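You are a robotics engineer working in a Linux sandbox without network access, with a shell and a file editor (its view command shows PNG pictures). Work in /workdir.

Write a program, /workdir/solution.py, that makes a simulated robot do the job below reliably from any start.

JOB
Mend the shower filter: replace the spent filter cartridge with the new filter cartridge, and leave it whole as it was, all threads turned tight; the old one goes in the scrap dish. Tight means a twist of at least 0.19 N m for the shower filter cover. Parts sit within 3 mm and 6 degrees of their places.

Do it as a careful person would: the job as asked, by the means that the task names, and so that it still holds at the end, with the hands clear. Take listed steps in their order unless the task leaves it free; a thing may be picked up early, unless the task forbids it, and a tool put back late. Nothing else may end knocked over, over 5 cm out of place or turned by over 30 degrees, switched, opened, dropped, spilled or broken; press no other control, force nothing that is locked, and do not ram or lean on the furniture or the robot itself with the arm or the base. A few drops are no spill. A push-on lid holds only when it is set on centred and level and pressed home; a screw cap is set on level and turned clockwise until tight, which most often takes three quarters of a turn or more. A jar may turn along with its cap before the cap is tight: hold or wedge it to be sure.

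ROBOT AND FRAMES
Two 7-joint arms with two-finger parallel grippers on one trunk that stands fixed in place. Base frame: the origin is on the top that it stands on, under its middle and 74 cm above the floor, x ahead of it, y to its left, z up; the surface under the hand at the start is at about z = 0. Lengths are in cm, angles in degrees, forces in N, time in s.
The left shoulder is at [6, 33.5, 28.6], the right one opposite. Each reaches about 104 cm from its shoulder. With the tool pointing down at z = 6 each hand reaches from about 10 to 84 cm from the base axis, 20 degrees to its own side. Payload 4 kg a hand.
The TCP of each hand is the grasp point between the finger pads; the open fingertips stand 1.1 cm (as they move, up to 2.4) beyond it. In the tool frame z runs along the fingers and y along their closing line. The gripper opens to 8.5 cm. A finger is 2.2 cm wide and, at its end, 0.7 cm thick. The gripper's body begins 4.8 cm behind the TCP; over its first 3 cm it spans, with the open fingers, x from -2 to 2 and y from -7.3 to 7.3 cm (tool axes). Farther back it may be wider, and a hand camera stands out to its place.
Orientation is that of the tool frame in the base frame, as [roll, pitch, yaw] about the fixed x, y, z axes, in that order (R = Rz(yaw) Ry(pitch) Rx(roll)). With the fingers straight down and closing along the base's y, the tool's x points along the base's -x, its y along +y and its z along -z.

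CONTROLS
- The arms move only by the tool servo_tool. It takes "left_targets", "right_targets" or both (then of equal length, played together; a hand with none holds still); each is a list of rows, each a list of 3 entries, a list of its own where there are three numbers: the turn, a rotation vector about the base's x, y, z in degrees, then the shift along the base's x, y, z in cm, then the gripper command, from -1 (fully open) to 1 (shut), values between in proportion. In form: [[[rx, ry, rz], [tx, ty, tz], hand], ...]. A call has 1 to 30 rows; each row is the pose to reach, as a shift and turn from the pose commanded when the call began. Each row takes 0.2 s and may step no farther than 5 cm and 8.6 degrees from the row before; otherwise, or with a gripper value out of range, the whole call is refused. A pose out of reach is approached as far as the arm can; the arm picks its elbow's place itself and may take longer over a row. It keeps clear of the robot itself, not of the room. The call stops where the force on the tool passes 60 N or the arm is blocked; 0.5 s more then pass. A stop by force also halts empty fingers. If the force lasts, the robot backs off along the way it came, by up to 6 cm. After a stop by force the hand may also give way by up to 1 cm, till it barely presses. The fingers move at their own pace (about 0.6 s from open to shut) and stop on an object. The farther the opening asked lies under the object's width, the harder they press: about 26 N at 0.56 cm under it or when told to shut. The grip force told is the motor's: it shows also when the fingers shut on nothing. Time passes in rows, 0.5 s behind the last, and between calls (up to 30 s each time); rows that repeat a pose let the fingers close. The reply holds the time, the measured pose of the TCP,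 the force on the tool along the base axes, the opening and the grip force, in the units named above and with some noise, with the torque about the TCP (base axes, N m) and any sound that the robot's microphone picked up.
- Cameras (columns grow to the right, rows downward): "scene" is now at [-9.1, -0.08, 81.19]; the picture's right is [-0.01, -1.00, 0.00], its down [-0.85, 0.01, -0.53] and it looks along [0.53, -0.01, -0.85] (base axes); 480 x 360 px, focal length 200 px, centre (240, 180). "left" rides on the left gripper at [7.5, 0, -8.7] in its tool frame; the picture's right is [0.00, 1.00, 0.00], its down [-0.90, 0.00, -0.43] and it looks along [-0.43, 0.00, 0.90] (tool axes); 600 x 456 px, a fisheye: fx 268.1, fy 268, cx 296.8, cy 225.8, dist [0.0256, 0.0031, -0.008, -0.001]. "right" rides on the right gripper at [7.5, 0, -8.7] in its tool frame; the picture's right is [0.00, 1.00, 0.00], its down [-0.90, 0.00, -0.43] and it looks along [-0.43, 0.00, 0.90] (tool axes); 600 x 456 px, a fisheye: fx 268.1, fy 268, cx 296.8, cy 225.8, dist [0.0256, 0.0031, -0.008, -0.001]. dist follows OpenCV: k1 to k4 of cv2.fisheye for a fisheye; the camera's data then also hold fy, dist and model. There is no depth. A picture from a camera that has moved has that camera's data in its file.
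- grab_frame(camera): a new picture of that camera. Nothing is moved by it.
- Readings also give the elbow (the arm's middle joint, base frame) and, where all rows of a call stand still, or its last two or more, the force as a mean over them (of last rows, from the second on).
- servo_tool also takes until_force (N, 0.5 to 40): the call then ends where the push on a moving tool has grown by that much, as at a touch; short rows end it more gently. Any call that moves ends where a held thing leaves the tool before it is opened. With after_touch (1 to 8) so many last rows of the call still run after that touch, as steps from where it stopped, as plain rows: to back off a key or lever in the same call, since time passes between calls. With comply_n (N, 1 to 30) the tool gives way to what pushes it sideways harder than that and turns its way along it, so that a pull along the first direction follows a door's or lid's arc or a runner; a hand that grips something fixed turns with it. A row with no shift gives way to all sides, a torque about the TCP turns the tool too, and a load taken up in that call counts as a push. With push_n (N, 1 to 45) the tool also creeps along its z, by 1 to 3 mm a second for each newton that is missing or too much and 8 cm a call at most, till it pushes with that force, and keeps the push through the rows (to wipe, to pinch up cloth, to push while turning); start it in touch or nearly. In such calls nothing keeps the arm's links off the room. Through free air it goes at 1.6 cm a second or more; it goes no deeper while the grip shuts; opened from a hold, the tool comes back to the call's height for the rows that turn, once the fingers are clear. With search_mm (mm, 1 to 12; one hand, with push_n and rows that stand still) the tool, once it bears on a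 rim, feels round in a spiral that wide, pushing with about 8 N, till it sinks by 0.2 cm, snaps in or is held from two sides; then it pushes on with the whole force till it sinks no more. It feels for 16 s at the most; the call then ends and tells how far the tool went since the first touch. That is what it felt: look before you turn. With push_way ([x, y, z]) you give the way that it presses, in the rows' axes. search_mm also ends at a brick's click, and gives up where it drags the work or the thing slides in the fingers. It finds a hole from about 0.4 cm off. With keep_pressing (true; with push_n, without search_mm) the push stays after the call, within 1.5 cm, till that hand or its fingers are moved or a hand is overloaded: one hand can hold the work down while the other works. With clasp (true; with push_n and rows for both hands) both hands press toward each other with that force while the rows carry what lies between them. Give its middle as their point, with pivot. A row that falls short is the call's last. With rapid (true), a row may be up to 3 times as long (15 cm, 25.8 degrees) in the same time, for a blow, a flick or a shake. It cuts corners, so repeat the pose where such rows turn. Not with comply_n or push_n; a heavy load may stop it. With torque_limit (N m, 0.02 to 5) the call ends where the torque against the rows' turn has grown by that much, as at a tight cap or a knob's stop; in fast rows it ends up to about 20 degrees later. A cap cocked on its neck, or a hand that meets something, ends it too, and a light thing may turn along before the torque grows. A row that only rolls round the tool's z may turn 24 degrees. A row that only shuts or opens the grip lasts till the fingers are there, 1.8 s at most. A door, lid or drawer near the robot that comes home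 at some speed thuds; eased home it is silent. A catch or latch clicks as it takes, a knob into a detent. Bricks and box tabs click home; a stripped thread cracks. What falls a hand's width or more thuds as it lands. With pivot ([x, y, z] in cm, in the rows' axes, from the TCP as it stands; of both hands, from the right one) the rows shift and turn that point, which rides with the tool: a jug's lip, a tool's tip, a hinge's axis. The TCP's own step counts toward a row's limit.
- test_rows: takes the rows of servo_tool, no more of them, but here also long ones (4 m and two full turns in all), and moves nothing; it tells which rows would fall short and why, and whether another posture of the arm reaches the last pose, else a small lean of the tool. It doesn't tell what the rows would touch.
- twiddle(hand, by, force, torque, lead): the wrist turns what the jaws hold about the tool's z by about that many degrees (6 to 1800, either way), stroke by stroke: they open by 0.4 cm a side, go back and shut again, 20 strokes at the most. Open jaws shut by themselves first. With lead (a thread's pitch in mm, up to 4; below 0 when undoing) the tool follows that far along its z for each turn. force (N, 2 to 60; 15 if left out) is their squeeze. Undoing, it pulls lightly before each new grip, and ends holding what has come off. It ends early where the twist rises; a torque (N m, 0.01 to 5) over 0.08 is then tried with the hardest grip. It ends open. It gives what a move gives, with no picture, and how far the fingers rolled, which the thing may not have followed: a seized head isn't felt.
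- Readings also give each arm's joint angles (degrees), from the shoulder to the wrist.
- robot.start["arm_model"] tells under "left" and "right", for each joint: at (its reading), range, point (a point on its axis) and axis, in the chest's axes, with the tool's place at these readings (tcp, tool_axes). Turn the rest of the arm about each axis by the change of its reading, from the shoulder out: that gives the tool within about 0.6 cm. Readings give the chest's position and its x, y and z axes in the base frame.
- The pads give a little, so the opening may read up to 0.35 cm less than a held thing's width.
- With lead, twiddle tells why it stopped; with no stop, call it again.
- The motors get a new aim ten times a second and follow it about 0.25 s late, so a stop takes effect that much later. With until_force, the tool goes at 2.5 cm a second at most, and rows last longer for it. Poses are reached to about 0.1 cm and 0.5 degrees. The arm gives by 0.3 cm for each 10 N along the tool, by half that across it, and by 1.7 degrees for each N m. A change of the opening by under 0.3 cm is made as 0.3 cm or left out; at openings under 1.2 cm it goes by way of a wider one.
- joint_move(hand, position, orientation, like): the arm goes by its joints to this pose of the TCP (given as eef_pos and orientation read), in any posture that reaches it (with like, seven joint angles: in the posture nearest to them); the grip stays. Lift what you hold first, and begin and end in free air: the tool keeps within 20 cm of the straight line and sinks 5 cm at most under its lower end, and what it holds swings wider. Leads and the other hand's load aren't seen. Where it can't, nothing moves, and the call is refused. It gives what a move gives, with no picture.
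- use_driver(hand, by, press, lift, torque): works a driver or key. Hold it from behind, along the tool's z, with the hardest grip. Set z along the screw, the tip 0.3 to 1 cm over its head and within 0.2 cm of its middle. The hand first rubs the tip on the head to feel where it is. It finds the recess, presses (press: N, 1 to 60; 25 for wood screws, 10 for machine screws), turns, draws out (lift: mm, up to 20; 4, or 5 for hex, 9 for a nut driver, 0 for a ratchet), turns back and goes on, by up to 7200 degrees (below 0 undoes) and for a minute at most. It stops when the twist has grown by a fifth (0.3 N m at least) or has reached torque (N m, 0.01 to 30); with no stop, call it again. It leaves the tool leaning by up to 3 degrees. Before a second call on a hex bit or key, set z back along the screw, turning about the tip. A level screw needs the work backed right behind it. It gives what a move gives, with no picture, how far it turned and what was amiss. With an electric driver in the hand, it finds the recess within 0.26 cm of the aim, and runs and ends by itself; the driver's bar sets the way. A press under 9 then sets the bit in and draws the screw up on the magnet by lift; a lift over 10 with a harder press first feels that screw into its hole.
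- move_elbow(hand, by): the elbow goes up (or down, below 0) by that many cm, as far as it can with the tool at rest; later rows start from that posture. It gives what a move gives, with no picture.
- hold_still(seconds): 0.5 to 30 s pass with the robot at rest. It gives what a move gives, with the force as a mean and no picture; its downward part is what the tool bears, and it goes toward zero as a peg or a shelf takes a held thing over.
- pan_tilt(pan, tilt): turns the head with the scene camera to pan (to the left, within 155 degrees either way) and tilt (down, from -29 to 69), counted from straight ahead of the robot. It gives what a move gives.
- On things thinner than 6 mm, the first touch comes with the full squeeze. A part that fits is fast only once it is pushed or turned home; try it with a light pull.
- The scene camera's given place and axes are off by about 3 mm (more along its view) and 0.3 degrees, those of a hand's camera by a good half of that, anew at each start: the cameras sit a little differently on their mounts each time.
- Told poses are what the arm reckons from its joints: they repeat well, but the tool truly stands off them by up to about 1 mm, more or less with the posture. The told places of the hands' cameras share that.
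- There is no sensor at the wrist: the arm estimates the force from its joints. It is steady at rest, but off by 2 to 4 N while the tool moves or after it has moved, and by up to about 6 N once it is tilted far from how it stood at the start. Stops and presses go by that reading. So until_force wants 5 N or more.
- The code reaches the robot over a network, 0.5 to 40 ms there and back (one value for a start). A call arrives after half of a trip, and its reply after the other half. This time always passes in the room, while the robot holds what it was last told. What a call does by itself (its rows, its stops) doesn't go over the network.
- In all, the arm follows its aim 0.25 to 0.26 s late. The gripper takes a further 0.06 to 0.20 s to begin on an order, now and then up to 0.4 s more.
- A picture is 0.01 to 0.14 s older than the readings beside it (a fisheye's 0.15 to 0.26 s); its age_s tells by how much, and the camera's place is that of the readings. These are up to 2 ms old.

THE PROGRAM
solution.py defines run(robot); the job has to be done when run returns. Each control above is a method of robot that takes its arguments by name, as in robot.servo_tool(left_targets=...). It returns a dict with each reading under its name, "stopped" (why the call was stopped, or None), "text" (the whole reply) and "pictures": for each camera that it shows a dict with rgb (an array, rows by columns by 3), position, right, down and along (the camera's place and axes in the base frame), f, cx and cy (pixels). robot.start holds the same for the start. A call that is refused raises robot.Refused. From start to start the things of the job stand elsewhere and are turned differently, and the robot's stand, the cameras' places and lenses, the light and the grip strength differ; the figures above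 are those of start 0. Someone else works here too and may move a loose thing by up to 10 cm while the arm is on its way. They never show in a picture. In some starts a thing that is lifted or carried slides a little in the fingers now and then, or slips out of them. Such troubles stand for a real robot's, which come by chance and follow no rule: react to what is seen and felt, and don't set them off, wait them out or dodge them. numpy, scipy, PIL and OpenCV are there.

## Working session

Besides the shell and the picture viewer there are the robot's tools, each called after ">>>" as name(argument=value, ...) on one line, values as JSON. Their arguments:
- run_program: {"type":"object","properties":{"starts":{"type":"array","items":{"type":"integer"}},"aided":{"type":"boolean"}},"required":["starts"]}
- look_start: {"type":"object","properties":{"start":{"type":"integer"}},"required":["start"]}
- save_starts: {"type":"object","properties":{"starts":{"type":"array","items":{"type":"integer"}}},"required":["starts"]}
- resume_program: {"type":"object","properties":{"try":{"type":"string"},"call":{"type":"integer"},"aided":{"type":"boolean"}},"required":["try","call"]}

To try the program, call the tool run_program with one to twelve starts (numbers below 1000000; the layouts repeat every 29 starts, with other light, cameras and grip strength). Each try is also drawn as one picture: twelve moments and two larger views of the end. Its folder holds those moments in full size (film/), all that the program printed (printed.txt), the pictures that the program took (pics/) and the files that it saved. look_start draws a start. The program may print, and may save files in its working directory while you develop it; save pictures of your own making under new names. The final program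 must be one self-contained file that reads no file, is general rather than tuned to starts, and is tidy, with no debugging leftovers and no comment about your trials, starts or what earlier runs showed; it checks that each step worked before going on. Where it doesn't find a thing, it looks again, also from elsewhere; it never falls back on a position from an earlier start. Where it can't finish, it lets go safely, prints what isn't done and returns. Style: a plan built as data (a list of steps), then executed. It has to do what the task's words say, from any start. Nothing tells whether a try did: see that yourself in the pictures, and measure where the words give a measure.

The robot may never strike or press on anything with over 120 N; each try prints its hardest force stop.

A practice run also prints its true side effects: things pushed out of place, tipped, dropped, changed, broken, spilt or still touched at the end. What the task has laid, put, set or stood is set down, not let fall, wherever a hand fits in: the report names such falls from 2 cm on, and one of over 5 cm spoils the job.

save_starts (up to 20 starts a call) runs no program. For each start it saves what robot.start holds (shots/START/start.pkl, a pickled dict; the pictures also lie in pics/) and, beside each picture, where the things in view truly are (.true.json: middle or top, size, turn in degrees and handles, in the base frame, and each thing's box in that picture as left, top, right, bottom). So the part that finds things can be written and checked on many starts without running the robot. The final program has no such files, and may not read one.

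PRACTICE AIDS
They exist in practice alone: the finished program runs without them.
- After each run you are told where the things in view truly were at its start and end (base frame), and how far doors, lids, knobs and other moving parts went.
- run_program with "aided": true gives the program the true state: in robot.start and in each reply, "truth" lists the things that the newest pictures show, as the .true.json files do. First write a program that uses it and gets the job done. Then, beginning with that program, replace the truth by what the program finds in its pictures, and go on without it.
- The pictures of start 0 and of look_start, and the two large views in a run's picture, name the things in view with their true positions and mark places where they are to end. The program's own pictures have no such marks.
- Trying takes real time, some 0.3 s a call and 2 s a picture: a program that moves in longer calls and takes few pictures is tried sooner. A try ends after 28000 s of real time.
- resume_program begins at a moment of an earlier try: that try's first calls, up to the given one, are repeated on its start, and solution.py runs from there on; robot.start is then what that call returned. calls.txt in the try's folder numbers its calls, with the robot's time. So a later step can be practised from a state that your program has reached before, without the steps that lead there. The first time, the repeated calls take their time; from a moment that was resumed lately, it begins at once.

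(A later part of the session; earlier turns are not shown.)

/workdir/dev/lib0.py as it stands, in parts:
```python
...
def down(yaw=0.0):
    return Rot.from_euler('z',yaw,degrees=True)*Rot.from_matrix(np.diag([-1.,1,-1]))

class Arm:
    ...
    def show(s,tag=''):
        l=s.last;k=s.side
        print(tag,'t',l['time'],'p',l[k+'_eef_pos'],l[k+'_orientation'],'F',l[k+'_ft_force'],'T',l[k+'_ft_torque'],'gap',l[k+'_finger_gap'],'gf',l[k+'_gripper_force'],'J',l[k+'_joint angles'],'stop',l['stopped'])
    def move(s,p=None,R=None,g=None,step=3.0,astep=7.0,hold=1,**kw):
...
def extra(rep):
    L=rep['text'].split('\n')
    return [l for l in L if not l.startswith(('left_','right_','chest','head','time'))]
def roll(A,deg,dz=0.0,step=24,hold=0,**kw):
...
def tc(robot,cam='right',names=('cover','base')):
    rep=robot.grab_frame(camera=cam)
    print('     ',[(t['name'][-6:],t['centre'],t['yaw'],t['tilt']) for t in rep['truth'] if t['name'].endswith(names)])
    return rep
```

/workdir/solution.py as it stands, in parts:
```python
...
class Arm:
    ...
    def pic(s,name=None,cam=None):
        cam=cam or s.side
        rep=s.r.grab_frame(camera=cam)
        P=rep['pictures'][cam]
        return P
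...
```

>>> resume_program(try="005_start5", call=37, aided=true)

```text
start 5: the program ran to its end; ended at 189 s after 42 calls; force stops 0; side effects: none; picture: runs/008_start5/film.png
truly, at the start (base frame, cm): new filter cartridge middle [35.2, -3.1, 2.9], turned 161.0 degrees; shower filter cover middle [39.9, -19.0, 6.8], turned 90.0 degrees; scrap top [39.3, 23.0, 1.3], turned 90.0 degrees; scrap dish middle [39.3, 23.0, 2.2], turned 90.0 degrees; shower filter work board middle [37.5, -1.0, 0.9], turned 90.0 degrees; shower filter leaflet middle [16.0, 3.9, 13.3], turned 91.0 degrees; shower filter base middle [39.9, -19.0, 4.8], turned 90.0 degrees
truly, at the end (base frame, cm): new filter cartridge middle [35.2, -3.1, 2.9], turned 161.0 degrees; shower filter cover middle [40.0, -19.0, 7.2], turned -137.0 degrees; scrap top [39.3, 23.0, 1.3], turned 90.0 degrees; shower filter base middle [40.0, -19.0, 4.8], turned 90.0 degrees; shower filter work board middle [37.5, -1.0, 0.9], turned 90.0 degrees; scrap dish middle [39.3, 23.0, 2.2], turned 90.0 degrees; shower filter leaflet middle [16.0, 3.9, 13.3], turned 91.0 degrees
about the tool's z of: [310.0, -180.0]", 'stopped in row 3 (right hand): the torque grew by the amount asked; the commanded pose is now the measured one']
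      [(' cover', [39.9, -19.0, 7.3], -101.0, 0), ('r base', [39.9, -19.0, 4.8], 91.0, 0)]
more t 182.9 p [39.93, -19.06, 7.56] [179.8, -0.2, 82.3] F [-1.3, -1.1, 0.3] T [0.45, -0.09, -0.07] gap 5.71 gf 25.4 J [-1.4, 33.5, -32.5, 119.1, 30.7, 35.5, 29.9] stop None
["right joints allow a turn about the tool's z of: [300.0, -180.0]"]
      [(' cover', [39.9, -19.0, 7.3], -107.0, 0), ('r base', [39.9, -19.0, 4.8], 91.0, 0)]
more t 183.8 p [39.95, -19.06, 7.56] [179.9, -0.3, 76.4] F [-0.5, -0.7, -0.2] T [0.54, -0.02, -0.09] gap 5.71 gf 25.7 J [-0.4, 33.1, -31.0, 119.2, 29.1, 34.9, 25.7] stop None
["right joints allow a turn about the tool's z of: [300.0, -190.0]"]
      [(' cover', [39.9, -19.0, 7.3], -113.0, 0), ('r base', [39.9, -19.0, 4.8], 90.0, 0)]
more t 184.8 p [39.99, -19.02, 7.54] [179.8, -0.2, 70.2] F [-1.0, -0.7, 0.1] T [0.45, -0.13, -0.07] gap 5.71 gf 25.8 J [1.0, 32.6, -29.1, 119.2, 27.6, 34.5, 20.8] stop None
["right joints allow a turn about the tool's z of: [290.0, -190.0]"]
      [(' cover', [39.9, -19.0, 7.2], -119.0, 0), ('r base', [39.9, -19.0, 4.8], 90.0, 0)]
more t 185.7 p [40.01, -19.04, 7.56] [179.9, -0.5, 64.3] F [-0.1, -1.1, 0.5] T [0.33, -0.06, -0.05] gap 5.71 gf 26.1 J [1.7, 32.2, -27.6, 119.3, 25.9, 33.8, 16.9] stop None
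["right joints allow a turn about the tool's z of: [280.0, -200.0]"]
      [(' cover', [40.0, -19.0, 7.3], -125.0, 0), ('r base', [40.0, -19.0, 4.8], 90.0, 0)]
more t 186.7 p [40.02, -19.03, 7.55] [179.9, -0.4, 58.4] F [-1.2, -0.1, 0.5] T [0.28, -0.11, -0.06] gap 5.71 gf 26.2 J [3.1, 31.9, -25.8, 119.3, 24.4, 33.5, 12.3] stop None
["right joints allow a turn about the tool's z of: [280.0, -210.0]"]
      [(' cover', [40.0, -19.0, 7.2], -131.0, 0), ('r base', [40.0, -19.0, 4.8], 90.0, 0)]
more t 187.6 p [40.02, -19.02, 7.54] [179.8, -0.3, 52.5] F [-1.6, 0.2, 0.1] T [0.25, -0.13, 0.01] gap 5.71 gf 25.8 J [4.6, 31.5, -24.0, 119.3, 22.9, 33.2, 7.8] stop None
["right joints allow a turn about the tool's z of: [270.0, -210.0]"]
      [(' cover', [40.0, -19.0, 7.2], -136.0, 0), ('r base', [40.0, -19.0, 4.8], 90.0, 0)]
 t 189.1 p [40.02, -19.02, 7.54] [179.8, -0.3, 52.0] F [-1.8, -0.4, 0.4] T [0.22, -0.14, 0.03] gap 8.5 gf 0.1 J [4.7, 31.5, -23.9, 119.3, 22.8, 33.2, 7.4] stop None
      [(' cover', [40.0, -19.0, 7.2], -137.0, 0), ('r base', [40.0, -19.0, 4.8], 90.0, 0)]
```

```bash
cd /workdir; grep -v '^left_' runs/008_start5/printed.txt | cut -c1-330
```

```text
back t 156.7 p [39.88, -18.98, 7.78] [-180.0, -0.2, 9.8] F [-1.1, -0.6, 0.6] T [0.48, -0.17, -0.11] gap 7.21 gf 0.1 J [39.3, 29.6, 23.0, 120.5, -20.6, 33.3, 8.2] stop None
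elbow t 157.5 p [39.89, -19.02, 7.8] [-179.9, -0.2, 9.9] F [-1.0, -0.9, 0.9] T [0.5, -0.13, -0.17] gap 7.21 gf 0.0 J [39.1, 29.5, 22.9, 120.6, -20.5, 33.3, 8.4] stop None
[22.59, -20.29, 65.09]
grip t 159.2 p [39.9, -19.03, 7.81] [-180.0, -0.2, 9.9] F [-1.4, -1.1, 3.1] T [0.3, -0.03, -0.16] gap 5.71 gf 25.9 J [39.2, 29.5, 23.0, 120.5, -20.5, 33.4, 8.2] stop None
undo t 160.2 p [39.92, -19.02, 7.79] [-179.9, -0.2, 14.4] F [-2.8, -0.7, 0.0] T [0.33, -0.17, -0.04] gap 5.77 gf 25.4 J [37.9, 29.4, 21.3, 120.5, -19.1, 33.1, 11.4] stop stopped in row 2 (right hand): the torque grew by the amount asked; the commanded pose is now the measured one
      [(' cover', [39.9, -18.9, 7.4], 180.0, 0), ('r base', [39.9, -18.9, 4.8], 90.0, 0)]
["right joints allow a turn about the tool's z of: [230.0, -250.0]", 'stopped in row 2 (right hand): the torque grew by the amount asked; the commanded pose is now the measured one']
time: 161.2
right_eef_pos: [40.01, -19.01, 7.81]
right_orientation: [-179.9, -0.2, 14.4]
right_ft_force: [-3.1, -0.4, 0.0]
right_mean force: [-3.02, -0.55, 0.06]
right_ft_torque: [0.34, -0.17, -0.01]
right_finger_gap: 5.77
right_gripper_force: 25.6
right_joint angles: [37.9, 29.4, 21.3, 120.4, -19.2, 33.1, 11.4]
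right_elbow: [22.81, -20.58, 65.13]
chest position: [-0.0, -0.0, 28.59]
chest axes: [[1.0, 0.0, 0.0], [0.0, 1.0, 0.0], [0.0, 0.0, 1.0]]
head pan, tilt: [5.7, 58.8]
lift t 162.1 p [39.99, -19.02, 7.91] [-180.0, -0.3, 14.3] F [-2.0, -1.7, -2.5] T [0.43, -0.22, -0.11] gap 5.77 gf 25.8 J [38.1, 29.3, 21.5, 120.4, -19.0, 33.3, 11.2] stop None
      [(' cover', [40.0, -19.0, 7.5], 180.0, 0), ('r base', [40.0, -19.0, 4.9], 90.0, 0)]
lift t 163.1 p [39.97, -19.01, 8.02] [-180.0, -0.3, 14.3] F [-1.6, -1.2, -2.4] T [0.38, -0.27, -0.14] gap 5.77 gf 25.8 J [38.1, 29.1, 21.6, 120.3, -18.9, 33.5, 11.1] stop None
      [(' cover', [40.0, -19.0, 7.7], 180.0, 0), ('r base', [40.0, -19.0, 5.1], 90.0, 0)]
lift t 164.0 p [39.99, -19.01, 8.16] [-180.0, -0.3, 14.3] F [-1.8, -1.6, -2.6] T [0.47, -0.29, -0.12] gap 5.77 gf 25.3 J [38.2, 28.9, 21.7, 120.3, -18.8, 33.7, 11.0] stop None
      [(' cover', [40.0, -19.0, 7.8], 180.0, 0), ('r base', [40.0, -19.0, 5.2], 90.0, 0)]
lift t 165.0 p [39.97, -19.02, 8.38] [-180.0, -0.3, 14.3] F [-2.3, -1.8, -3.4] T [0.49, -0.38, -0.15] gap 5.77 gf 25.9 J [38.4, 28.6, 21.8, 120.2, -18.5, 34.1, 10.8] stop None
      [(' cover', [40.0, -19.0, 8.0], 180.0, 0), ('r base', [40.0, -19.0, 5.4], 90.0, 0)]
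      [(' cover', [40.0, -19.0, 8.7], 180.0, 0), ('r base', [40.0, -19.0, 6.1], 90.0, 0)]
down t 168.2 p [39.94, -19.03, 7.79] [-180.0, -0.3, 14.3] F [-0.9, 0.0, -1.4] T [0.19, -0.16, 0.07] gap 5.77 gf 25.7 J [37.8, 29.3, 21.2, 120.5, -18.9, 33.0, 11.1] stop stopped in row 8 (right hand): the force on the tool changed by as much as was asked; the commanded pose now lies on the row's line, as far along as the tool got
      [(' cover', [39.9, -19.0, 7.4], 180.0, 0), ('r base', [39.9, -19.0, 4.8], 90.0, 0)]
ccw t 170.5 p [40.0, -19.14, 8.0] [179.7, 0.3, 133.3] F [-5.1, -1.9, 2.1] T [0.22, -0.03, -0.63] gap 5.77 gf 23.7 J [-17.4, 44.3, -59.6, 118.5, 53.2, 49.1, 59.2] stop None
      [(' cover', [39.9, -19.0, 7.4], -176.0, 0), ('r base', [39.9, -19.0, 4.8], 91.0, 0)]
cw t 173.9 p [40.06, -18.97, 7.86] [-180.0, 0.1, -105.9] F [-1.8, 3.3, 5.3] T [0.14, 0.03, -0.11] gap 5.77 gf 23.9 J [65.9, 44.1, 66.3, 121.0, -53.7, 52.4, -73.6] stop None
      [(' cover', [40.0, -19.0, 7.3], -55.0, 0), ('r base', [40.0, -19.0, 4.8], 90.0, 0)]
cw t 181.9 p [39.93, -19.07, 7.56] [179.9, -0.2, 87.8] F [-1.7, -0.8, 0.7] T [0.33, 0.0, -0.05] gap 5.71 gf 25.9 J [-2.5, 34.0, -34.1, 119.0, 32.0, 36.0, 34.2] stop stopped in row 3 (right hand): the torque grew by the amount asked; the commanded pose is now the measured one
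["right joints allow a turn about the tool's z of: [310.0, -180.0]", 'stopped in row 3 (right hand): the torque grew by the amount asked; the commanded pose is now the measured one']
      [(' cover', [39.9, -19.0, 7.3], -101.0, 0), ('r base', [39.9, -19.0, 4.8], 91.0, 0)]
more t 182.9 p [39.93, -19.06, 7.56] [179.8, -0.2, 82.3] F [-1.3, -1.1, 0.3] T [0.45, -0.09, -0.07] gap 5.71 gf 25.4 J [-1.4, 33.5, -32.5, 119.1, 30.7, 35.5, 29.9] stop None
["right joints allow a turn about the tool's z of: [300.0, -180.0]"]
      [(' cover', [39.9, -19.0, 7.3], -107.0, 0), ('r base', [39.9, -19.0, 4.8], 91.0, 0)]
more t 183.8 p [39.95, -19.06, 7.56] [179.9, -0.3, 76.4] F [-0.5, -0.7, -0.2] T [0.54, -0.02, -0.09] gap 5.71 gf 25.7 J [-0.4, 33.1, -31.0, 119.2, 29.1, 34.9, 25.7] stop None
["right joints allow a turn about the tool's z of: [300.0, -190.0]"]
      [(' cover', [39.9, -19.0, 7.3], -113.0, 0), ('r base', [39.9, -19.0, 4.8], 90.0, 0)]
more t 184.8 p [39.99, -19.02, 7.54] [179.8, -0.2, 70.2] F [-1.0, -0.7, 0.1] T [0.45, -0.13, -0.07] gap 5.71 gf 25.8 J [1.0, 32.6, -29.1, 119.2, 27.6, 34.5, 20.8] stop None
["right joints allow a turn about the tool's z of: [290.0, -190.0]"]
      [(' cover', [39.9, -19.0, 7.2], -119.0, 0), ('r base', [39.9, -19.0, 4.8], 90.0, 0)]
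more t 185.7 p [40.01, -19.04, 7.56] [179.9, -0.5, 64.3] F [-0.1, -1.1, 0.5] T [0.33, -0.06, -0.05] gap 5.71 gf 26.1 J [1.7, 32.2, -27.6, 119.3, 25.9, 33.8, 16.9] stop None
["right joints allow a turn about the tool's z of: [280.0, -200.0]"]
      [(' cover', [40.0, -19.0, 7.3], -125.0, 0), ('r base', [40.0, -19.0, 4.8], 90.0, 0)]
more t 186.7 p [40.02, -19.03, 7.55] [179.9, -0.4, 58.4] F [-1.2, -0.1, 0.5] T [0.28, -0.11, -0.06] gap 5.71 gf 26.2 J [3.1, 31.9, -25.8, 119.3, 24.4, 33.5, 12.3] stop None
["right joints allow a turn about the tool's z of: [280.0, -210.0]"]
      [(' cover', [40.0, -19.0, 7.2], -131.0, 0), ('r base', [40.0, -19.0, 4.8], 90.0, 0)]
more t 187.6 p [40.02, -19.02, 7.54] [179.8, -0.3, 52.5] F [-1.6, 0.2, 0.1] T [0.25, -0.13, 0.01] gap 5.71 gf 25.8 J [4.6, 31.5, -24.0, 119.3, 22.9, 33.2, 7.8] stop None
["right joints allow a turn about the tool's z of: [270.0, -210.0]"]
      [(' cover', [40.0, -19.0, 7.2], -136.0, 0), ('r base', [40.0, -19.0, 4.8], 90.0, 0)]
 t 189.1 p [40.02, -19.02, 7.54] [179.8, -0.3, 52.0] F [-1.8, -0.4, 0.4] T [0.22, -0.14, 0.03] gap 8.5 gf 0.1 J [4.7, 31.5, -23.9, 119.3, 22.8, 33.2, 7.4] stop None
      [(' cover', [40.0, -19.0, 7.2], -137.0, 0), ('r base', [40.0, -19.0, 4.8], 90.0, 0)]
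```

```bash
cd /workdir; cat > dev/e3.py <<'E'
def run(robot):
    A=Arm(robot,'right'); A.g=-0.7
    A.move([39.9,-19.0,7.8],down(0))
    roll(A,-170); A.show('back')
    A.move(g=1,hold=3); A.show('grip')
    rep=roll(A,20,step=10); A.show('undo'); tc(robot)
    for dz in (0.15,0.15,0.3,0.6):
        A.move(A.p+[0,0,dz],hold=1); A.show('lift'); rep=tc(robot)
    A.move(A.p+[0,0,-2.0],until_force=5,step=0.2); A.show('down'); tc(robot)
    roll(A,100,step=20); A.show('ccw'); tc(robot)
    roll(A,-240,dz=-0.13); A.show('cw'); tc(robot)
    for k in range(4):
        A.move(g=-0.75,hold=1); roll(A,240); A.move(A.p+[0,0,-0.0],g=1,hold=2)
        if k<3:
            rep=roll(A,-240,dz=-0.13); A.show('cw'); print(extra(rep)[1:]); tc(robot)
    roll(A,-150,dz=-0.08); A.show('cw'); tc(robot)
    for k in range(9):
        rep=roll(A,-12,step=6); A.show('more'); print(extra(rep)[1:]); tc(robot)
    A.move(g=-1,hold=2); A.show(); tc(robot)
E
cat dev/lib0.py dev/e3.py > solution.py
```

```text
(no output)
```

>>> resume_program(try="005_start5", call=37, aided=true)

```text
start 5: the program ran to its end; ended at 217 s after 59 calls; force stops 0; side effects: none; picture: runs/009_start5/film.png
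truly, at the start (base frame, cm): new filter cartridge middle [35.2, -3.1, 2.9], turned 161.0 degrees; shower filter cover middle [39.9, -19.0, 6.8], turned 90.0 degrees; scrap top [39.3, 23.0, 1.3], turned 90.0 degrees; scrap dish middle [39.3, 23.0, 2.2], turned 90.0 degrees; shower filter work board middle [37.5, -1.0, 0.9], turned 90.0 degrees; shower filter leaflet middle [16.0, 3.9, 13.3], turned 91.0 degrees; shower filter base middle [39.9, -19.0, 4.8], turned 90.0 degrees
truly, at the end (base frame, cm): new filter cartridge middle [35.1, -3.1, 2.9], turned 161.0 degrees; shower filter cover middle [39.8, -19.0, 6.8], turned -179.0 degrees; scrap top [39.3, 23.0, 1.3], turned 90.0 degrees; shower filter base middle [39.8, -19.0, 4.8], turned 89.0 degrees; shower filter work board middle [37.4, -1.0, 0.9], turned 90.0 degrees; scrap dish middle [39.3, 23.0, 2.2], turned 90.0 degrees; shower filter leaflet middle [16.0, 3.9, 13.3], turned 91.0 degrees
]
      [(' cover', [39.9, -19.0, 6.8], -180.0, 0), ('r base', [39.9, -19.0, 4.8], 89.0, 0)]
more t 209.3 p [39.85, -18.99, 7.23] [-179.9, -0.1, -43.0] F [-1.9, -1.5, 0.6] T [0.14, -0.17, 0.64] gap 5.81 gf 25.9 J [39.9, 30.5, 23.9, 120.9, -22.4, 32.7, -42.9] stop None
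[]
      [(' cover', [39.9, -19.0, 6.8], -180.0, 0), ('r base', [39.9, -19.0, 4.8], 89.0, 0)]
more t 210.2 p [39.88, -18.99, 7.25] [-179.7, 0.0, -55.7] F [-1.9, 0.1, 0.8] T [0.17, -0.1, 0.33] gap 5.67 gf 24.6 J [42.3, 30.9, 27.3, 121.0, -25.6, 33.4, -52.3] stop None
[]
      [(' cover', [39.9, -19.0, 6.8], -180.0, 0), ('r base', [39.9, -19.0, 4.8], 89.0, 0)]
more t 211.2 p [39.9, -19.02, 7.24] [-179.7, 0.0, -67.1] F [-1.4, -0.1, 1.3] T [0.04, -0.15, 0.39] gap 5.81 gf 25.7 J [44.5, 31.4, 30.5, 121.1, -28.2, 34.1, -61.0] stop None
[]
      [(' cover', [39.9, -19.0, 6.8], -180.0, 0), ('r base', [39.9, -19.0, 4.8], 89.0, 0)]
more t 212.1 p [39.9, -18.92, 7.24] [-179.8, 0.1, -79.0] F [-1.2, 0.8, 3.5] T [0.27, -0.01, 0.45] gap 5.67 gf 24.0 J [46.8, 32.1, 33.8, 121.1, -31.1, 35.1, -70.2] stop None
[]
      [(' cover', [39.9, -19.0, 6.8], -180.0, 0), ('r base', [39.9, -19.0, 4.8], 89.0, 0)]
more t 213.1 p [39.92, -18.89, 7.22] [-179.6, 0.2, -90.9] F [-0.6, 1.4, 2.6] T [0.14, -0.39, 0.37] gap 5.81 gf 25.8 J [49.0, 32.8, 36.9, 121.3, -33.9, 35.9, -79.2] stop None
[]
      [(' cover', [39.9, -19.0, 6.8], -180.0, 0), ('r base', [39.9, -19.0, 4.8], 89.0, 0)]
more t 214.0 p [39.92, -18.95, 7.26] [-179.5, 0.5, -102.5] F [1.5, 0.5, 3.5] T [-0.01, 0.01, 0.64] gap 5.71 gf 24.3 J [51.0, 33.4, 40.0, 121.6, -36.6, 36.7, -87.9] stop None
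[]
      [(' cover', [39.8, -19.0, 6.8], -180.0, 0), ('r base', [39.8, -19.0, 4.8], 89.0, 0)]
more t 215.0 p [39.93, -18.96, 7.23] [-179.5, 0.6, -115.4] F [1.8, 0.8, 1.0] T [0.27, -0.18, 0.24] gap 5.81 gf 25.5 J [53.2, 34.4, 43.4, 121.8, -39.5, 37.9, -98.0] stop None
[]
      [(' cover', [39.8, -19.0, 6.8], -180.0, 0), ('r base', [39.8, -19.0, 4.8], 89.0, 0)]
more t 215.9 p [39.94, -18.97, 7.23] [-179.7, 0.6, -126.6] F [2.5, 0.3, 1.4] T [0.43, -0.03, 0.69] gap 5.71 gf 25.7 J [55.0, 35.3, 46.4, 121.8, -41.7, 39.3, -106.8] stop None
[]
      [(' cover', [39.8, -19.0, 6.8], -180.0, 0), ('r base', [39.8, -19.0, 4.8], 89.0, 0)]
 t 217.3 p [39.84, -18.99, 7.25] [179.9, 0.3, -128.1] F [-0.5, -1.6, 0.5] T [0.58, -0.02, -0.14] gap 8.5 gf 0.1 J [55.2, 35.7, 46.8, 121.5, -41.8, 40.2, -108.2] stop None
      [(' cover', [39.8, -19.0, 6.8], -179.0, 0), ('r base', [39.8, -19.0, 4.8], 89.0, 0)]
```

```bash
cd /workdir; grep -v '^left_\|^\[\]' runs/009_start5/printed.txt | cut -c1-230 | head -32
```

```text
back t 156.6 p [39.85, -18.92, 7.79] [179.9, -0.2, 10.0] F [-1.1, -1.5, 1.2] T [0.61, -0.25, -0.09] gap 7.21 gf 0.1 J [39.5, 29.6, 23.1, 120.5, -20.4, 33.4, 8.0] stop None
grip t 158.3 p [39.87, -19.02, 7.8] [-179.9, -0.2, 9.8] F [-1.0, -1.1, 1.4] T [0.38, -0.06, -0.11] gap 5.71 gf 25.9 J [39.0, 29.5, 22.8, 120.6, -20.4, 33.3, 8.2] stop None
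undo t 159.2 p [39.87, -19.05, 7.76] [179.8, -0.2, 29.3] F [-0.5, -1.9, 2.5] T [0.05, -0.07, -0.65] gap 5.81 gf 26.0 J [35.0, 29.0, 17.1, 120.4, -15.1, 32.4, 22.2] stop None
      [(' cover', [39.9, -19.0, 7.4], -176.0, 0), ('r base', [39.9, -19.0, 4.8], 91.0, 0)]
lift t 160.2 p [39.87, -19.05, 7.76] [179.8, -0.2, 29.3] F [0.0, -1.8, -0.4] T [0.03, -0.08, -0.62] gap 5.81 gf 25.9 J [35.0, 29.0, 17.1, 120.4, -15.1, 32.4, 22.2] stop None
      [(' cover', [39.9, -19.0, 7.4], -176.0, 0), ('r base', [39.9, -19.0, 4.8], 91.0, 0)]
lift t 161.1 p [39.89, -18.93, 8.08] [179.9, -0.2, 30.1] F [-0.9, -1.4, 0.2] T [0.42, -0.15, -0.28] gap 5.81 gf 25.6 J [34.9, 28.6, 16.9, 120.3, -14.8, 32.9, 22.6] stop None
      [(' cover', [39.9, -18.9, 7.7], -175.0, 0), ('r base', [39.9, -18.9, 4.8], 90.0, 0)]
lift t 162.1 p [39.85, -18.97, 8.33] [179.9, -0.2, 30.0] F [-0.6, -0.5, -0.5] T [0.21, -0.07, -0.3] gap 5.81 gf 25.5 J [35.1, 28.2, 17.2, 120.2, -14.6, 33.3, 22.4] stop None
      [(' cover', [39.9, -18.9, 8.0], -175.0, 0), ('r base', [39.9, -18.9, 4.8], 90.0, 0)]
lift t 163.0 p [39.84, -18.98, 8.97] [179.9, -0.2, 30.0] F [-0.3, 0.0, -0.2] T [0.21, -0.02, -0.26] gap 5.81 gf 25.7 J [35.4, 27.4, 17.5, 119.9, -14.1, 34.5, 21.9] stop None
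      [(' cover', [39.9, -18.9, 8.6], -175.0, 0), ('r base', [39.9, -18.9, 4.8], 90.0, 0)]
down t 165.1 p [39.84, -19.0, 7.78] [180.0, -0.2, 30.0] F [-2.2, -2.2, 1.5] T [0.45, -0.38, -0.03] gap 5.81 gf 26.2 J [34.6, 28.9, 16.6, 120.4, -14.9, 32.3, 22.7] stop stopped in row 7 (right hand): the force on the tool changed b
      [(' cover', [39.9, -18.9, 7.4], -175.0, 0), ('r base', [39.9, -18.9, 4.8], 90.0, 0)]
ccw t 166.7 p [39.85, -19.0, 7.91] [179.7, 0.1, 129.6] F [-4.6, -0.1, 1.2] T [0.29, -0.5, -0.52] gap 5.67 gf 25.9 J [-12.8, 39.7, -51.0, 118.7, 46.2, 43.5, 61.9] stop None
      [(' cover', [39.9, -19.0, 7.4], -174.0, 0), ('r base', [39.9, -19.0, 4.8], 91.0, 0)]
cw t 170.3 p [39.88, -19.02, 7.81] [-180.0, 0.4, -110.1] F [-0.4, -0.8, 3.3] T [0.36, 0.17, 0.1] gap 5.67 gf 25.5 J [68.5, 48.4, 72.9, 121.6, -58.3, 57.7, -72.9] stop None
      [(' cover', [39.8, -18.9, 7.3], -54.0, 0), ('r base', [39.8, -18.9, 4.8], 90.0, 0)]
cw t 179.6 p [39.93, -19.0, 7.62] [-179.8, 0.1, -110.1] F [-1.3, -2.3, 2.4] T [0.16, -0.15, -0.18] gap 5.77 gf 25.8 J [66.4, 44.9, 67.1, 121.5, -54.9, 52.6, -76.7] stop None
      [(' cover', [39.9, -19.0, 7.2], 66.0, 0), ('r base', [39.9, -19.0, 4.8], 89.0, 0)]
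cw t 189.1 p [39.84, -19.04, 7.46] [-179.8, 0.4, -110.3] F [0.4, -1.2, 2.8] T [0.32, 0.11, -0.11] gap 5.81 gf 25.2 J [66.8, 45.9, 68.5, 121.9, -56.5, 53.7, -75.2] stop None
      [(' cover', [39.8, -18.9, 7.0], -175.0, 0), ('r base', [39.8, -18.9, 4.8], 90.0, 0)]
cw t 198.8 p [39.86, -18.94, 7.29] [-179.7, 0.0, -110.1] F [-1.4, -0.4, 0.9] T [0.04, -0.23, -0.03] gap 5.67 gf 25.3 J [65.8, 44.4, 65.4, 121.7, -54.5, 51.2, -77.4] stop None
      [(' cover', [39.8, -18.9, 6.9], -54.0, 0), ('r base', [39.8, -18.9, 4.8], 90.0, 0)]
cw t 207.4 p [39.9, -19.04, 7.25] [-179.7, -0.2, -19.2] F [-2.3, -0.1, 0.1] T [-0.17, -0.3, 0.58] gap 5.81 gf 25.6 J [34.9, 29.6, 17.2, 120.9, -16.6, 31.3, -24.7] stop None
      [(' cover', [39.9, -19.0, 6.8], -180.0, 0), ('r base', [39.9, -19.0, 4.8], 89.0, 0)]
more t 208.4 p [39.91, -19.04, 7.24] [-179.7, -0.4, -31.5] F [-1.4, -2.2, 0.2] T [0.1, -0.19, 0.23] gap 5.71 gf 25.4 J [37.8, 30.0, 20.9, 121.0, -19.5, 31.7, -34.3] stop None
      [(' cover', [39.9, -19.0, 6.8], -180.0, 0), ('r base', [39.9, -19.0, 4.8], 89.0, 0)]
more t 209.3 p [39.85, -18.99, 7.23] [-179.9, -0.1, -43.0] F [-1.9, -1.5, 0.6] T [0.14, -0.17, 0.64] gap 5.81 gf 25.9 J [39.9, 30.5, 23.9, 120.9, -22.4, 32.7, -42.9] stop None
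      [(' cover', [39.9, -19.0, 6.8], -180.0, 0), ('r base', [39.9, -19.0, 4.8], 89.0, 0)]
more t 210.2 p [39.88, -18.99, 7.25] [-179.7, 0.0, -55.7] F [-1.9, 0.1, 0.8] T [0.17, -0.1, 0.33] gap 5.67 gf 24.6 J [42.3, 30.9, 27.3, 121.0, -25.6, 33.4, -52.3] stop None
      [(' cover', [39.9, -19.0, 6.8], -180.0, 0), ('r base', [39.9, -19.0, 4.8], 89.0, 0)]
```

```bash
cd /workdir; cat > dev/hand0.py <<'E'
import numpy as np, cv2, pickle, json
from scipy.spatial.transform import Rotation as Rot
UP=np.array([0,0,1.0])
def wrap(a): return (a+180.0)%360.0-180.0
def tool_turn(heading,lean=(0,0,0)):
    return Rot.from_rotvec(lean,degrees=True)*Rot.from_euler('xz',[180,heading],degrees=True)
def tip_reach(gap):
    return 1.1+5.715*(np.sqrt(1-(gap/11.43-0.103)**2)-0.768)
class Hand:
    def __init__(s,robot,side):
        s.robot,s.side=robot,side
        m=robot.start['arm_model'][side]
        s.shoulder=np.array(robot.start['chest position'])+np.array(m['point'][1])
        s.sign=np.sign(m['axis'][6][2])
        s.reply=robot.start
        s.opening=8.5
        s.heading=s.radial(s.read('eef_pos'))+s.sign*s.read('joint angles')[6]
        s.sync()
    def read(s,k): return np.array(s.reply[s.side+'_'+k],float)
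    def radial(s,p): return np.degrees(np.arctan2(p[1]-s.shoulder[1],p[0]-s.shoulder[0]))
    def turn_now(s): return Rot.from_euler('xyz',s.read('orientation'),degrees=True)
    def sync(s):
        s.pos=s.read('eef_pos'); R=s.turn_now()
        z=-R.apply(UP); ax=np.cross(UP,z); n=np.linalg.norm(ax)
        s.lean=ax/max(n,1e-9)*np.degrees(np.arctan2(n,z[2]))
        x=(Rot.from_rotvec(-s.lean,degrees=True)*R).apply([1,0,0])
        s.heading+=wrap(np.degrees(np.arctan2(x[1],x[0]))-s.heading)
    def show(s,tag=''):
        print(tag,'t',s.reply['time'],'p',s.read('eef_pos'),'h %.0f'%s.heading,s.read('orientation'),'F',s.read('ft_force'),'T',s.read('ft_torque'),'gap',s.read('finger_gap'),s.read('gripper_force'),'J',s.read('joint angles').round(),(s.reply['stopped'] or '')[:90], [l for l in s.reply['text'].split('\n') if not l.startswith(('left','right','chest','head','time','stopped'))] or '')
    def move(s,pos=None,heading=None,lean=None,opening=None,step=4.0,spin=8.0,hold=1,**opt):
        a=np.r_[s.pos,s.heading,s.lean]
        b=np.r_[s.pos if pos is None else pos,s.heading if heading is None else heading,s.lean if lean is None else lean]
        if opening is not None: s.opening=opening
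        d=b-a
        n=max(1,int(np.ceil(max(np.linalg.norm(d[:3])/step,(abs(d[3])+np.linalg.norm(d[4:]))/spin))))
        return s.play([a+d*k/n for k in range(1,n+1)]+[b]*hold,**opt)
    def play(s,poses,**opt):
        grip=float(np.clip(1-s.opening/4.25,-1,1))
        while poses:
            part,poses=poses[:30],poses[30:]
            R0=tool_turn(s.heading,s.lean).inv()
            rows=[[(tool_turn(q[3],q[4:])*R0).as_rotvec(degrees=True).tolist(),(q[:3]-s.pos).tolist(),grip] for q in part]
            s.reply=s.robot.servo_tool(**{s.side+'_targets':rows},**opt)
            q=part[-1]; s.pos,s.heading,s.lean=q[:3].copy(),q[3],q[4:].copy()
            if s.reply['stopped'] or np.linalg.norm(s.read('eef_pos')-s.pos)>0.8:
                s.heading=s.radial(s.read('eef_pos'))+s.sign*s.read('joint angles')[6]
                s.sync(); return False
        return True
    def lean_for(s,p):
        off=np.array(p[:2])-s.shoulder[:2]; r=np.linalg.norm(off); u=off/r
        for a in sorted(np.arange(-30,31,1.0),key=abs):
            d=np.hypot(r+31*np.sin(np.radians(a)),p[2]+31*np.cos(np.radians(a))-s.shoulder[2])
            if 27.5<d<70.5: return a*np.array([-u[1],u[0],0])
        return np.zeros(3)
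E
cat > dev/a1.py <<'E'
NAMES=dict(cover='shower filter cover',seal='filter seal',screen='steel sediment screen',spent='spent filter cartridge',new='new filter cartridge',base='shower filter base',dish='scrap dish',board='shower filter work board')
PART=dict(cover=(2.9,8.2,2.7),seal=(1.5,0.9,0.15),screen=(1.9,0.9,0.15),spent=(2.1,4.0,1.4),new=(2.1,4.0,1.4))
SEAT=dict(cover=2.7,seal=7.6,screen=6.7,spent=2.7,new=2.7)
class Job:
    def __init__(s,robot):
        s.robot=robot; s.T={}; s.log=[]; s.note(robot.start)
        b=s.xy('base'); d=s.xy('dish')
        H=[Hand(robot,k) for k in ('left','right')]
        def cost(h):
            r=[np.linalg.norm(p-h.shoulder[:2]) for p in (b,d)]
            return 3*max(0,33-r[0])+3*max(0,r[0]-62)+max(0,26-r[1])+max(0,r[1]-66)+0.02*r[0]
        H.sort(key=cost); s.h,s.idle=H
        print('arm',s.h.side,[cost(h) for h in H])
    def note(s,rep):
        for t in rep['truth']:
            o=s.T.get(t['name'])
            if o and 'centre' in t and np.linalg.norm(np.subtract(t['centre'],o['centre']))>0.35 and t['name']!=NAMES.get(getattr(s,'held',None)): print('   MOVED',t['name'],o['centre'],t['centre'],t['tilt'],'t',rep['time'])
            s.T[t['name']]=t
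    def xy(s,n): return np.array(s.T[NAMES[n]]['centre'][:2])
    def pic(s,tag):
        rep=s.robot.grab_frame(camera=s.h.side); s.note(rep); s.h.reply=rep
        P=dict(rep['pictures'][s.h.side]); P.update(tag=tag,truth=rep['truth'],tcp=s.h.read('eef_pos'),rpy=s.h.read('orientation'),gap=s.h.read('finger_gap'),time=rep['time'])
        s.log.append(P)
        if getattr(s,'held',None):
            t=s.T[NAMES[s.held]]; print('   in hand',tag,s.h.turn_now().inv().apply(np.array(t['centre'])-s.h.read('eef_pos')).round(2),'tilt',t['tilt'],'gap',s.h.read('finger_gap'),'t',rep['time'])
    def head(s,p):
        r=s.h.radial(p); return r+wrap(2*(s.u-r))/2
    def go(s,p,z,heading=None,opening=None,hold=2):
        s.h.move([p[0],p[1],z],s.head(p) if heading is None else heading,s.h.lean_for([p[0],p[1],z]),opening,hold=hold)
    def survey(s):
        h=s.h; i=s.idle; sg=np.sign(i.shoulder[1])
        i.move(i.pos*[1,1,0]+[0,0,38],hold=0); i.move([42,sg*50,38],hold=0); i.show('idle')
        s.u=s.T[NAMES['board']]['yaw']
        b=s.xy('base')
        h.move(h.pos*[1,1,0]+[0,0,35],hold=0)
        h.move(heading=h.radial(h.pos),spin=23,hold=0); h.show('unwound')
        h.reply=s.robot.move_elbow(hand=h.side,by=20); h.show('elbow')
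        s.go(b,33); s.pic('over'); s.go(b,22); s.pic('over2'); h.show('over')
        c=s.xy('board'); U=np.array([np.cos(np.radians(s.u)),np.sin(np.radians(s.u))]); V=np.array([-U[1],U[0]])
        taken=[(b,12),(s.xy('dish'),11),(s.xy('new'),8)]; s.spot={}
        for n in ('cover','seal','screen'):
            best=None
            for u in np.arange(-38,38,1.0):
                for v in (-3,0,3):
                    p=c+u*U+v*V; r=np.linalg.norm(p-h.shoulder[:2])
                    k=np.linalg.norm(p-b)+10*sum(max(0,m-np.linalg.norm(p-q)) for q,m in taken)+10*max(0,29-r)+10*max(0,r-67)+10*max(0,20-np.linalg.norm(p))
                    if best is None or k<best[0]: best=(k,p)
            s.spot[n]=best[1]; taken.append((best[1],8.5 if n=='cover' else 7)); print('spot',n,best)
    def tcp_z(s,n,foot): return foot+PART[n][2]+tip_reach(2*PART[n][0])
    def strokes(s,total,lift=0):
        h=s.h; r=h.radial(h.pos); sg=np.sign(total); n=int(np.ceil(abs(total)/290)); a=total/n
        for k in range(n):
            if h.opening>0:
                h.move(heading=r-a/2,spin=23,hold=0); h.move(opening=0,hold=0)
            last=k==n-1
            h.move(h.pos+UP*(a*0.2/360+(lift if last else 0)),h.heading+a,spin=23,hold=0); h.show('stroke')
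            if not last: h.move(opening=7.0,hold=0)
            print('    ',s.T[NAMES['cover']])
    def unscrew(s):
        h=s.h; b=s.xy('cover'); s.go(b,14); s.pic('cover_near')
        s.go(b,s.tcp_z('cover',2.7),opening=8.5); s.pic('cover_at')
        s.strokes(1140,0.3); s.held='cover'; s.pic('cover_free')
        h.move(h.pos+UP*6.4,step=1.5); s.pic('cover_lifted'); h.show('lifted')
        s.put('cover',s.spot['cover'],0.9)
    def put(s,n,p,floor):
        h=s.h; s.go(p,h.pos[2]); s.pic(n+'_carry')
        z=s.tcp_z(n,floor); lean=h.lean_for([p[0],p[1],z])
        h.move([p[0],p[1],z+1.0+np.linalg.norm(lean)*0.04],lean=lean,step=3); s.pic(n+'_low')
        h.move([p[0],p[1],z-0.5],step=0.25,hold=0,until_force=5); h.show('set '+n); print('   dz',h.read('eef_pos')[2]-z)
        h.move(opening=min(8.5,2*PART[n][0]+1.6),hold=0); s.held=None; s.pic(n+'_released')
        h.move(h.pos*[1,1,0]+[0,0,13.5],lean=np.zeros(3)); s.pic(n+'_left')
    def pick(s,n):
        h=s.h; s.go(s.xy(n),13.5,opening=8.5); s.pic(n+'_far')
        t=s.T[NAMES[n]]; foot=t['centre'][2]-PART[n][1]/2
        if foot>2:
            s.go(s.xy(n),12,heading=s.head(s.xy(n))+(90 if s.head(s.xy(n))<h.radial(s.xy(n)) else -90)); s.pic(n+'_side')
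        s.go(s.xy(n),max(foot+PART[n][1]+3.2,11.5 if foot>2 else 0),opening=min(8.5,2*PART[n][0]+2.2)); s.pic(n+'_near')
        p=s.xy(n); z=s.tcp_z(n,foot)
        s.go(p,z); s.pic(n+'_at')
        h.move(opening=0,hold=0); h.show('grip '+n); s.held=n; s.pic(n+'_gripped')
        h.move([p[0],p[1],s.tcp_z(n,9.7)],step=1.5); h.show('lift'); s.pic(n+'_lifted')
    def fit(s,n):
        h=s.h; b=s.xy('base'); s.go(b,h.pos[2]); s.pic(n+'_over')
        t=s.T[NAMES[n]]; off=np.array(t['centre'])-h.read('eef_pos'); b=s.xy('base')
        h.move(np.r_[b-off[:2],9.1+PART[n][1]/2-off[2]]); s.pic(n+'_aim')
        z=SEAT[n]+PART[n][1]/2-off[2]+(0.6 if n=='cover' else 0)
        h.move(h.pos*[1,1,0]+[0,0,z-0.4],step=0.3,hold=0,until_force=6); h.show('fit '+n); print('   dz',h.read('eef_pos')[2]-z)
        s.pic(n+'_in')
        if n=='cover':
            h.move(h.pos-UP*0.03,h.heading-20,hold=0); h.move(opening=7,hold=0)
            s.strokes(-1110); s.pic('tight'); h.move(opening=8.5,hold=0)
        else: h.move(opening=2*PART[n][0]+1.6,hold=0)
        s.held=None
        h.move(h.pos*[1,1,0]+[0,0,14]); s.pic(n+'_fitted')
def run(robot):
    j=Job(robot)
    try:
        j.survey(); j.unscrew()
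        for n in ('seal','screen'): j.pick(n); j.put(n,j.spot[n],0.9)
        j.pick('spent'); j.put('spent',j.xy('dish'),1.3)
        for n in ('new','screen','seal','cover'): j.pick(n); j.fit(n)
        j.h.move(j.h.pos+UP*8); j.pic('end')
    finally:
        for P in j.log: P['rgb']=cv2.imencode('.png',P['rgb'])[1].tobytes()
        pickle.dump(j.log,open('log.pkl','wb'))
E
cat dev/hand0.py dev/a1.py > solution.py
```

```text
(no output)
```

>>> run_program(starts=[0,6], aided=true)

```text
start 0: the program crashed; ended at 11 s after 7 calls; force stops 0; side effects: none; picture: runs/010_start0/film.png
truly, at the start (base frame, cm): new filter cartridge middle [31.3, 3.8, 2.9], turned -104.0 degrees; shower filter cover middle [55.8, -13.5, 6.8], turned 135.0 degrees; scrap top [25.7, 15.8, 1.3], turned 135.0 degrees; shower filter leaflet middle [29.7, -22.7, 13.3], turned 125.0 degrees; shower filter base middle [55.8, -13.5, 4.8], turned 135.0 degrees; shower filter work board middle [41.4, -2.5, 0.9], turned 135.0 degrees; scrap dish middle [25.7, 15.8, 2.2], turned 135.0 degrees
truly, at the end (base frame, cm): new filter cartridge middle [31.3, 3.8, 2.9], turned -104.0 degrees; shower filter cover middle [55.8, -13.5, 6.8], turned 135.0 degrees; scrap top [25.7, 15.8, 1.3], turned 135.0 degrees; shower filter base middle [55.8, -13.5, 4.8], turned 135.0 degrees; shower filter leaflet middle [29.7, -22.7, 13.3], turned 125.0 degrees; shower filter work board middle [41.4, -2.5, 0.9], turned 135.0 degrees
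arm right [np.float64(1.0797147030581735), np.float64(20.96999294313173)]
idle t 3.9 p [41.91 50.2  38.04] h -180 [-1.797e+02  1.000e-01 -1.800e+02] F [-0.5 -1.7  0.3] T [ 0.43  0.07 -0.08] gap 8.51 0.1 J [-74.  30. -83.  78.  30.  96. 176.]  
unwound t 8.3 p [ 44.56 -31.07  35.03] h 3 [180.   0.   3.] F [ 0.3 -2.5 -0.8] T [ 0.32 -0.14  0.08] gap 8.51 0.1 J [12. 10. 12. 88. -2. 83.  3.]  
elbow t 9.1 p [ 44.57 -31.08  35.04] h 3 [180.    0.    3.2] F [ 0.3 -2.6 -0.8] T [ 0.29 -0.15  0.08] gap 8.51 0.1 J [12. 10. 12. 88. -2. 83.  3.]  
Traceback (most recent call last):
  File "solution.py", line 152, in run
    j.survey(); j.unscrew()
    ~~~~~~~~^^
  File "solution.py", line 92, in survey
    s.go(b,33); s.pic('over'); s.go(b,22); s.pic('over2'); h.show('over')
                ~~~~~^^^^^^^^
  File "solution.py", line 76, in pic
    P=dict(rep['pictures'][s.h.side]); P.update(tag=tag,truth=rep['truth'],tcp=s.h.read('eef_pos'),rpy=s.h.read('orientation'),gap=s.h.read('finger_gap'),time=rep['time'])
                                                                               ~~~~~~~~^^^^^^^^^^^
  File "solution.py", line 19, in read
    def read(s,k): return np.array(s.reply[s.side+'_'+k],float)
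                                   ~~~~~~~^^^^^^^^^^^^^^
KeyError: 'right_eef_pos'

start 6: the program crashed; ended at 11 s after 7 calls; force stops 0; side effects: none; picture: runs/010_start6/film.png
truly, at the start (base frame, cm): new filter cartridge middle [21.1, 0.8, 2.9], turned -18.0 degrees; shower filter cover middle [20.1, 19.0, 6.8], turned -90.0 degrees; scrap top [20.7, -23.0, 1.3], turned -90.0 degrees; shower filter leaflet middle [48.2, -5.9, 13.3], turned -90.0 degrees; shower filter work board middle [22.5, 1.0, 0.9], turned -90.0 degrees; shower filter base middle [20.1, 19.0, 4.8], turned -90.0 degrees; scrap dish middle [20.7, -23.0, 2.2], turned -90.0 degrees
truly, at the end (base frame, cm): new filter cartridge middle [21.1, 0.8, 2.9], turned -18.0 degrees; shower filter cover middle [20.1, 19.0, 6.8], turned -90.0 degrees; scrap top [20.7, -23.0, 1.3], turned -90.0 degrees; shower filter base middle [20.1, 19.0, 4.8], turned -90.0 degrees; shower filter work board middle [22.5, 1.0, 0.9], turned -90.0 degrees; shower filter leaflet middle [48.2, -5.9, 13.3], turned -90.0 degrees
arm right [np.float64(9.394219954190145), np.float64(39.3525474904418)]
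idle t 2.2 p [41.97 50.09 37.96] h 180 [-1.799e+02 -1.000e-01  1.800e+02] F [0.5 0.  1.4] T [-0.12  0.09 -0.26] gap 8.51 0.2 J [  21.   18.   66.   82.  -16.   91. -137.]  
unwound t 5.6 p [37.61 -0.5  34.98] h 46 [1.799e+02 1.000e-01 4.650e+01] F [ 1.6  0.1 -0.6] T [ 0.29  0.22 -0.04] gap 8.51 0.1 J [ 86.  29.  68.  76. -26.  92.  25.]  
elbow t 7.4 p [37.63 -0.51 34.99] h 46 [179.9   0.   46.7] F [2.4 1.2 0.8] T [-0.05  0.34 -0.08] gap 8.51 0.2 J [ 70.  21.  37.  76. -13.  87.  13.]  
Traceback (most recent call last):
  File "solution.py", line 152, in run
    j.survey(); j.unscrew()
    ~~~~~~~~^^
  File "solution.py", line 92, in survey
    s.go(b,33); s.pic('over'); s.go(b,22); s.pic('over2'); h.show('over')
                ~~~~~^^^^^^^^
  File "solution.py", line 76, in pic
    P=dict(rep['pictures'][s.h.side]); P.update(tag=tag,truth=rep['truth'],tcp=s.h.read('eef_pos'),rpy=s.h.read('orientation'),gap=s.h.read('finger_gap'),time=rep['time'])
                                                                               ~~~~~~~~^^^^^^^^^^^
  File "solution.py", line 19, in read
    def read(s,k): return np.array(s.reply[s.side+'_'+k],float)
                                   ~~~~~~~^^^^^^^^^^^^^^
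KeyError: 'right_eef_pos'
```

```bash
cd /workdir; ls runs; ls runs/*start0/
```

```text
003_start6
004_start5
005_start5
006_start5
007_start5
008_start5
009_start5
010_start0
010_start6
calls.txt
film
film.png
log.pkl
pics
printed.txt
solution.py
```

```bash
cd /workdir; sed -i 's/s.note(rep); s.h.reply=rep/s.note(rep); rep["time"]=s.h.reply["time"]/; s/i.move(\[42,sg\*50,38\],hold=0)/i.move([42,sg*50,38],i.heading+i.radial([42,sg*50])-i.radial(i.pos),hold=0)/' dev/a1.py; sed -i 's/^UP=/np.set_printoptions(suppress=True)\nUP=/' dev/hand0.py; cat dev/hand0.py dev/a1.py > solution.py
```

```text
(no output)
```

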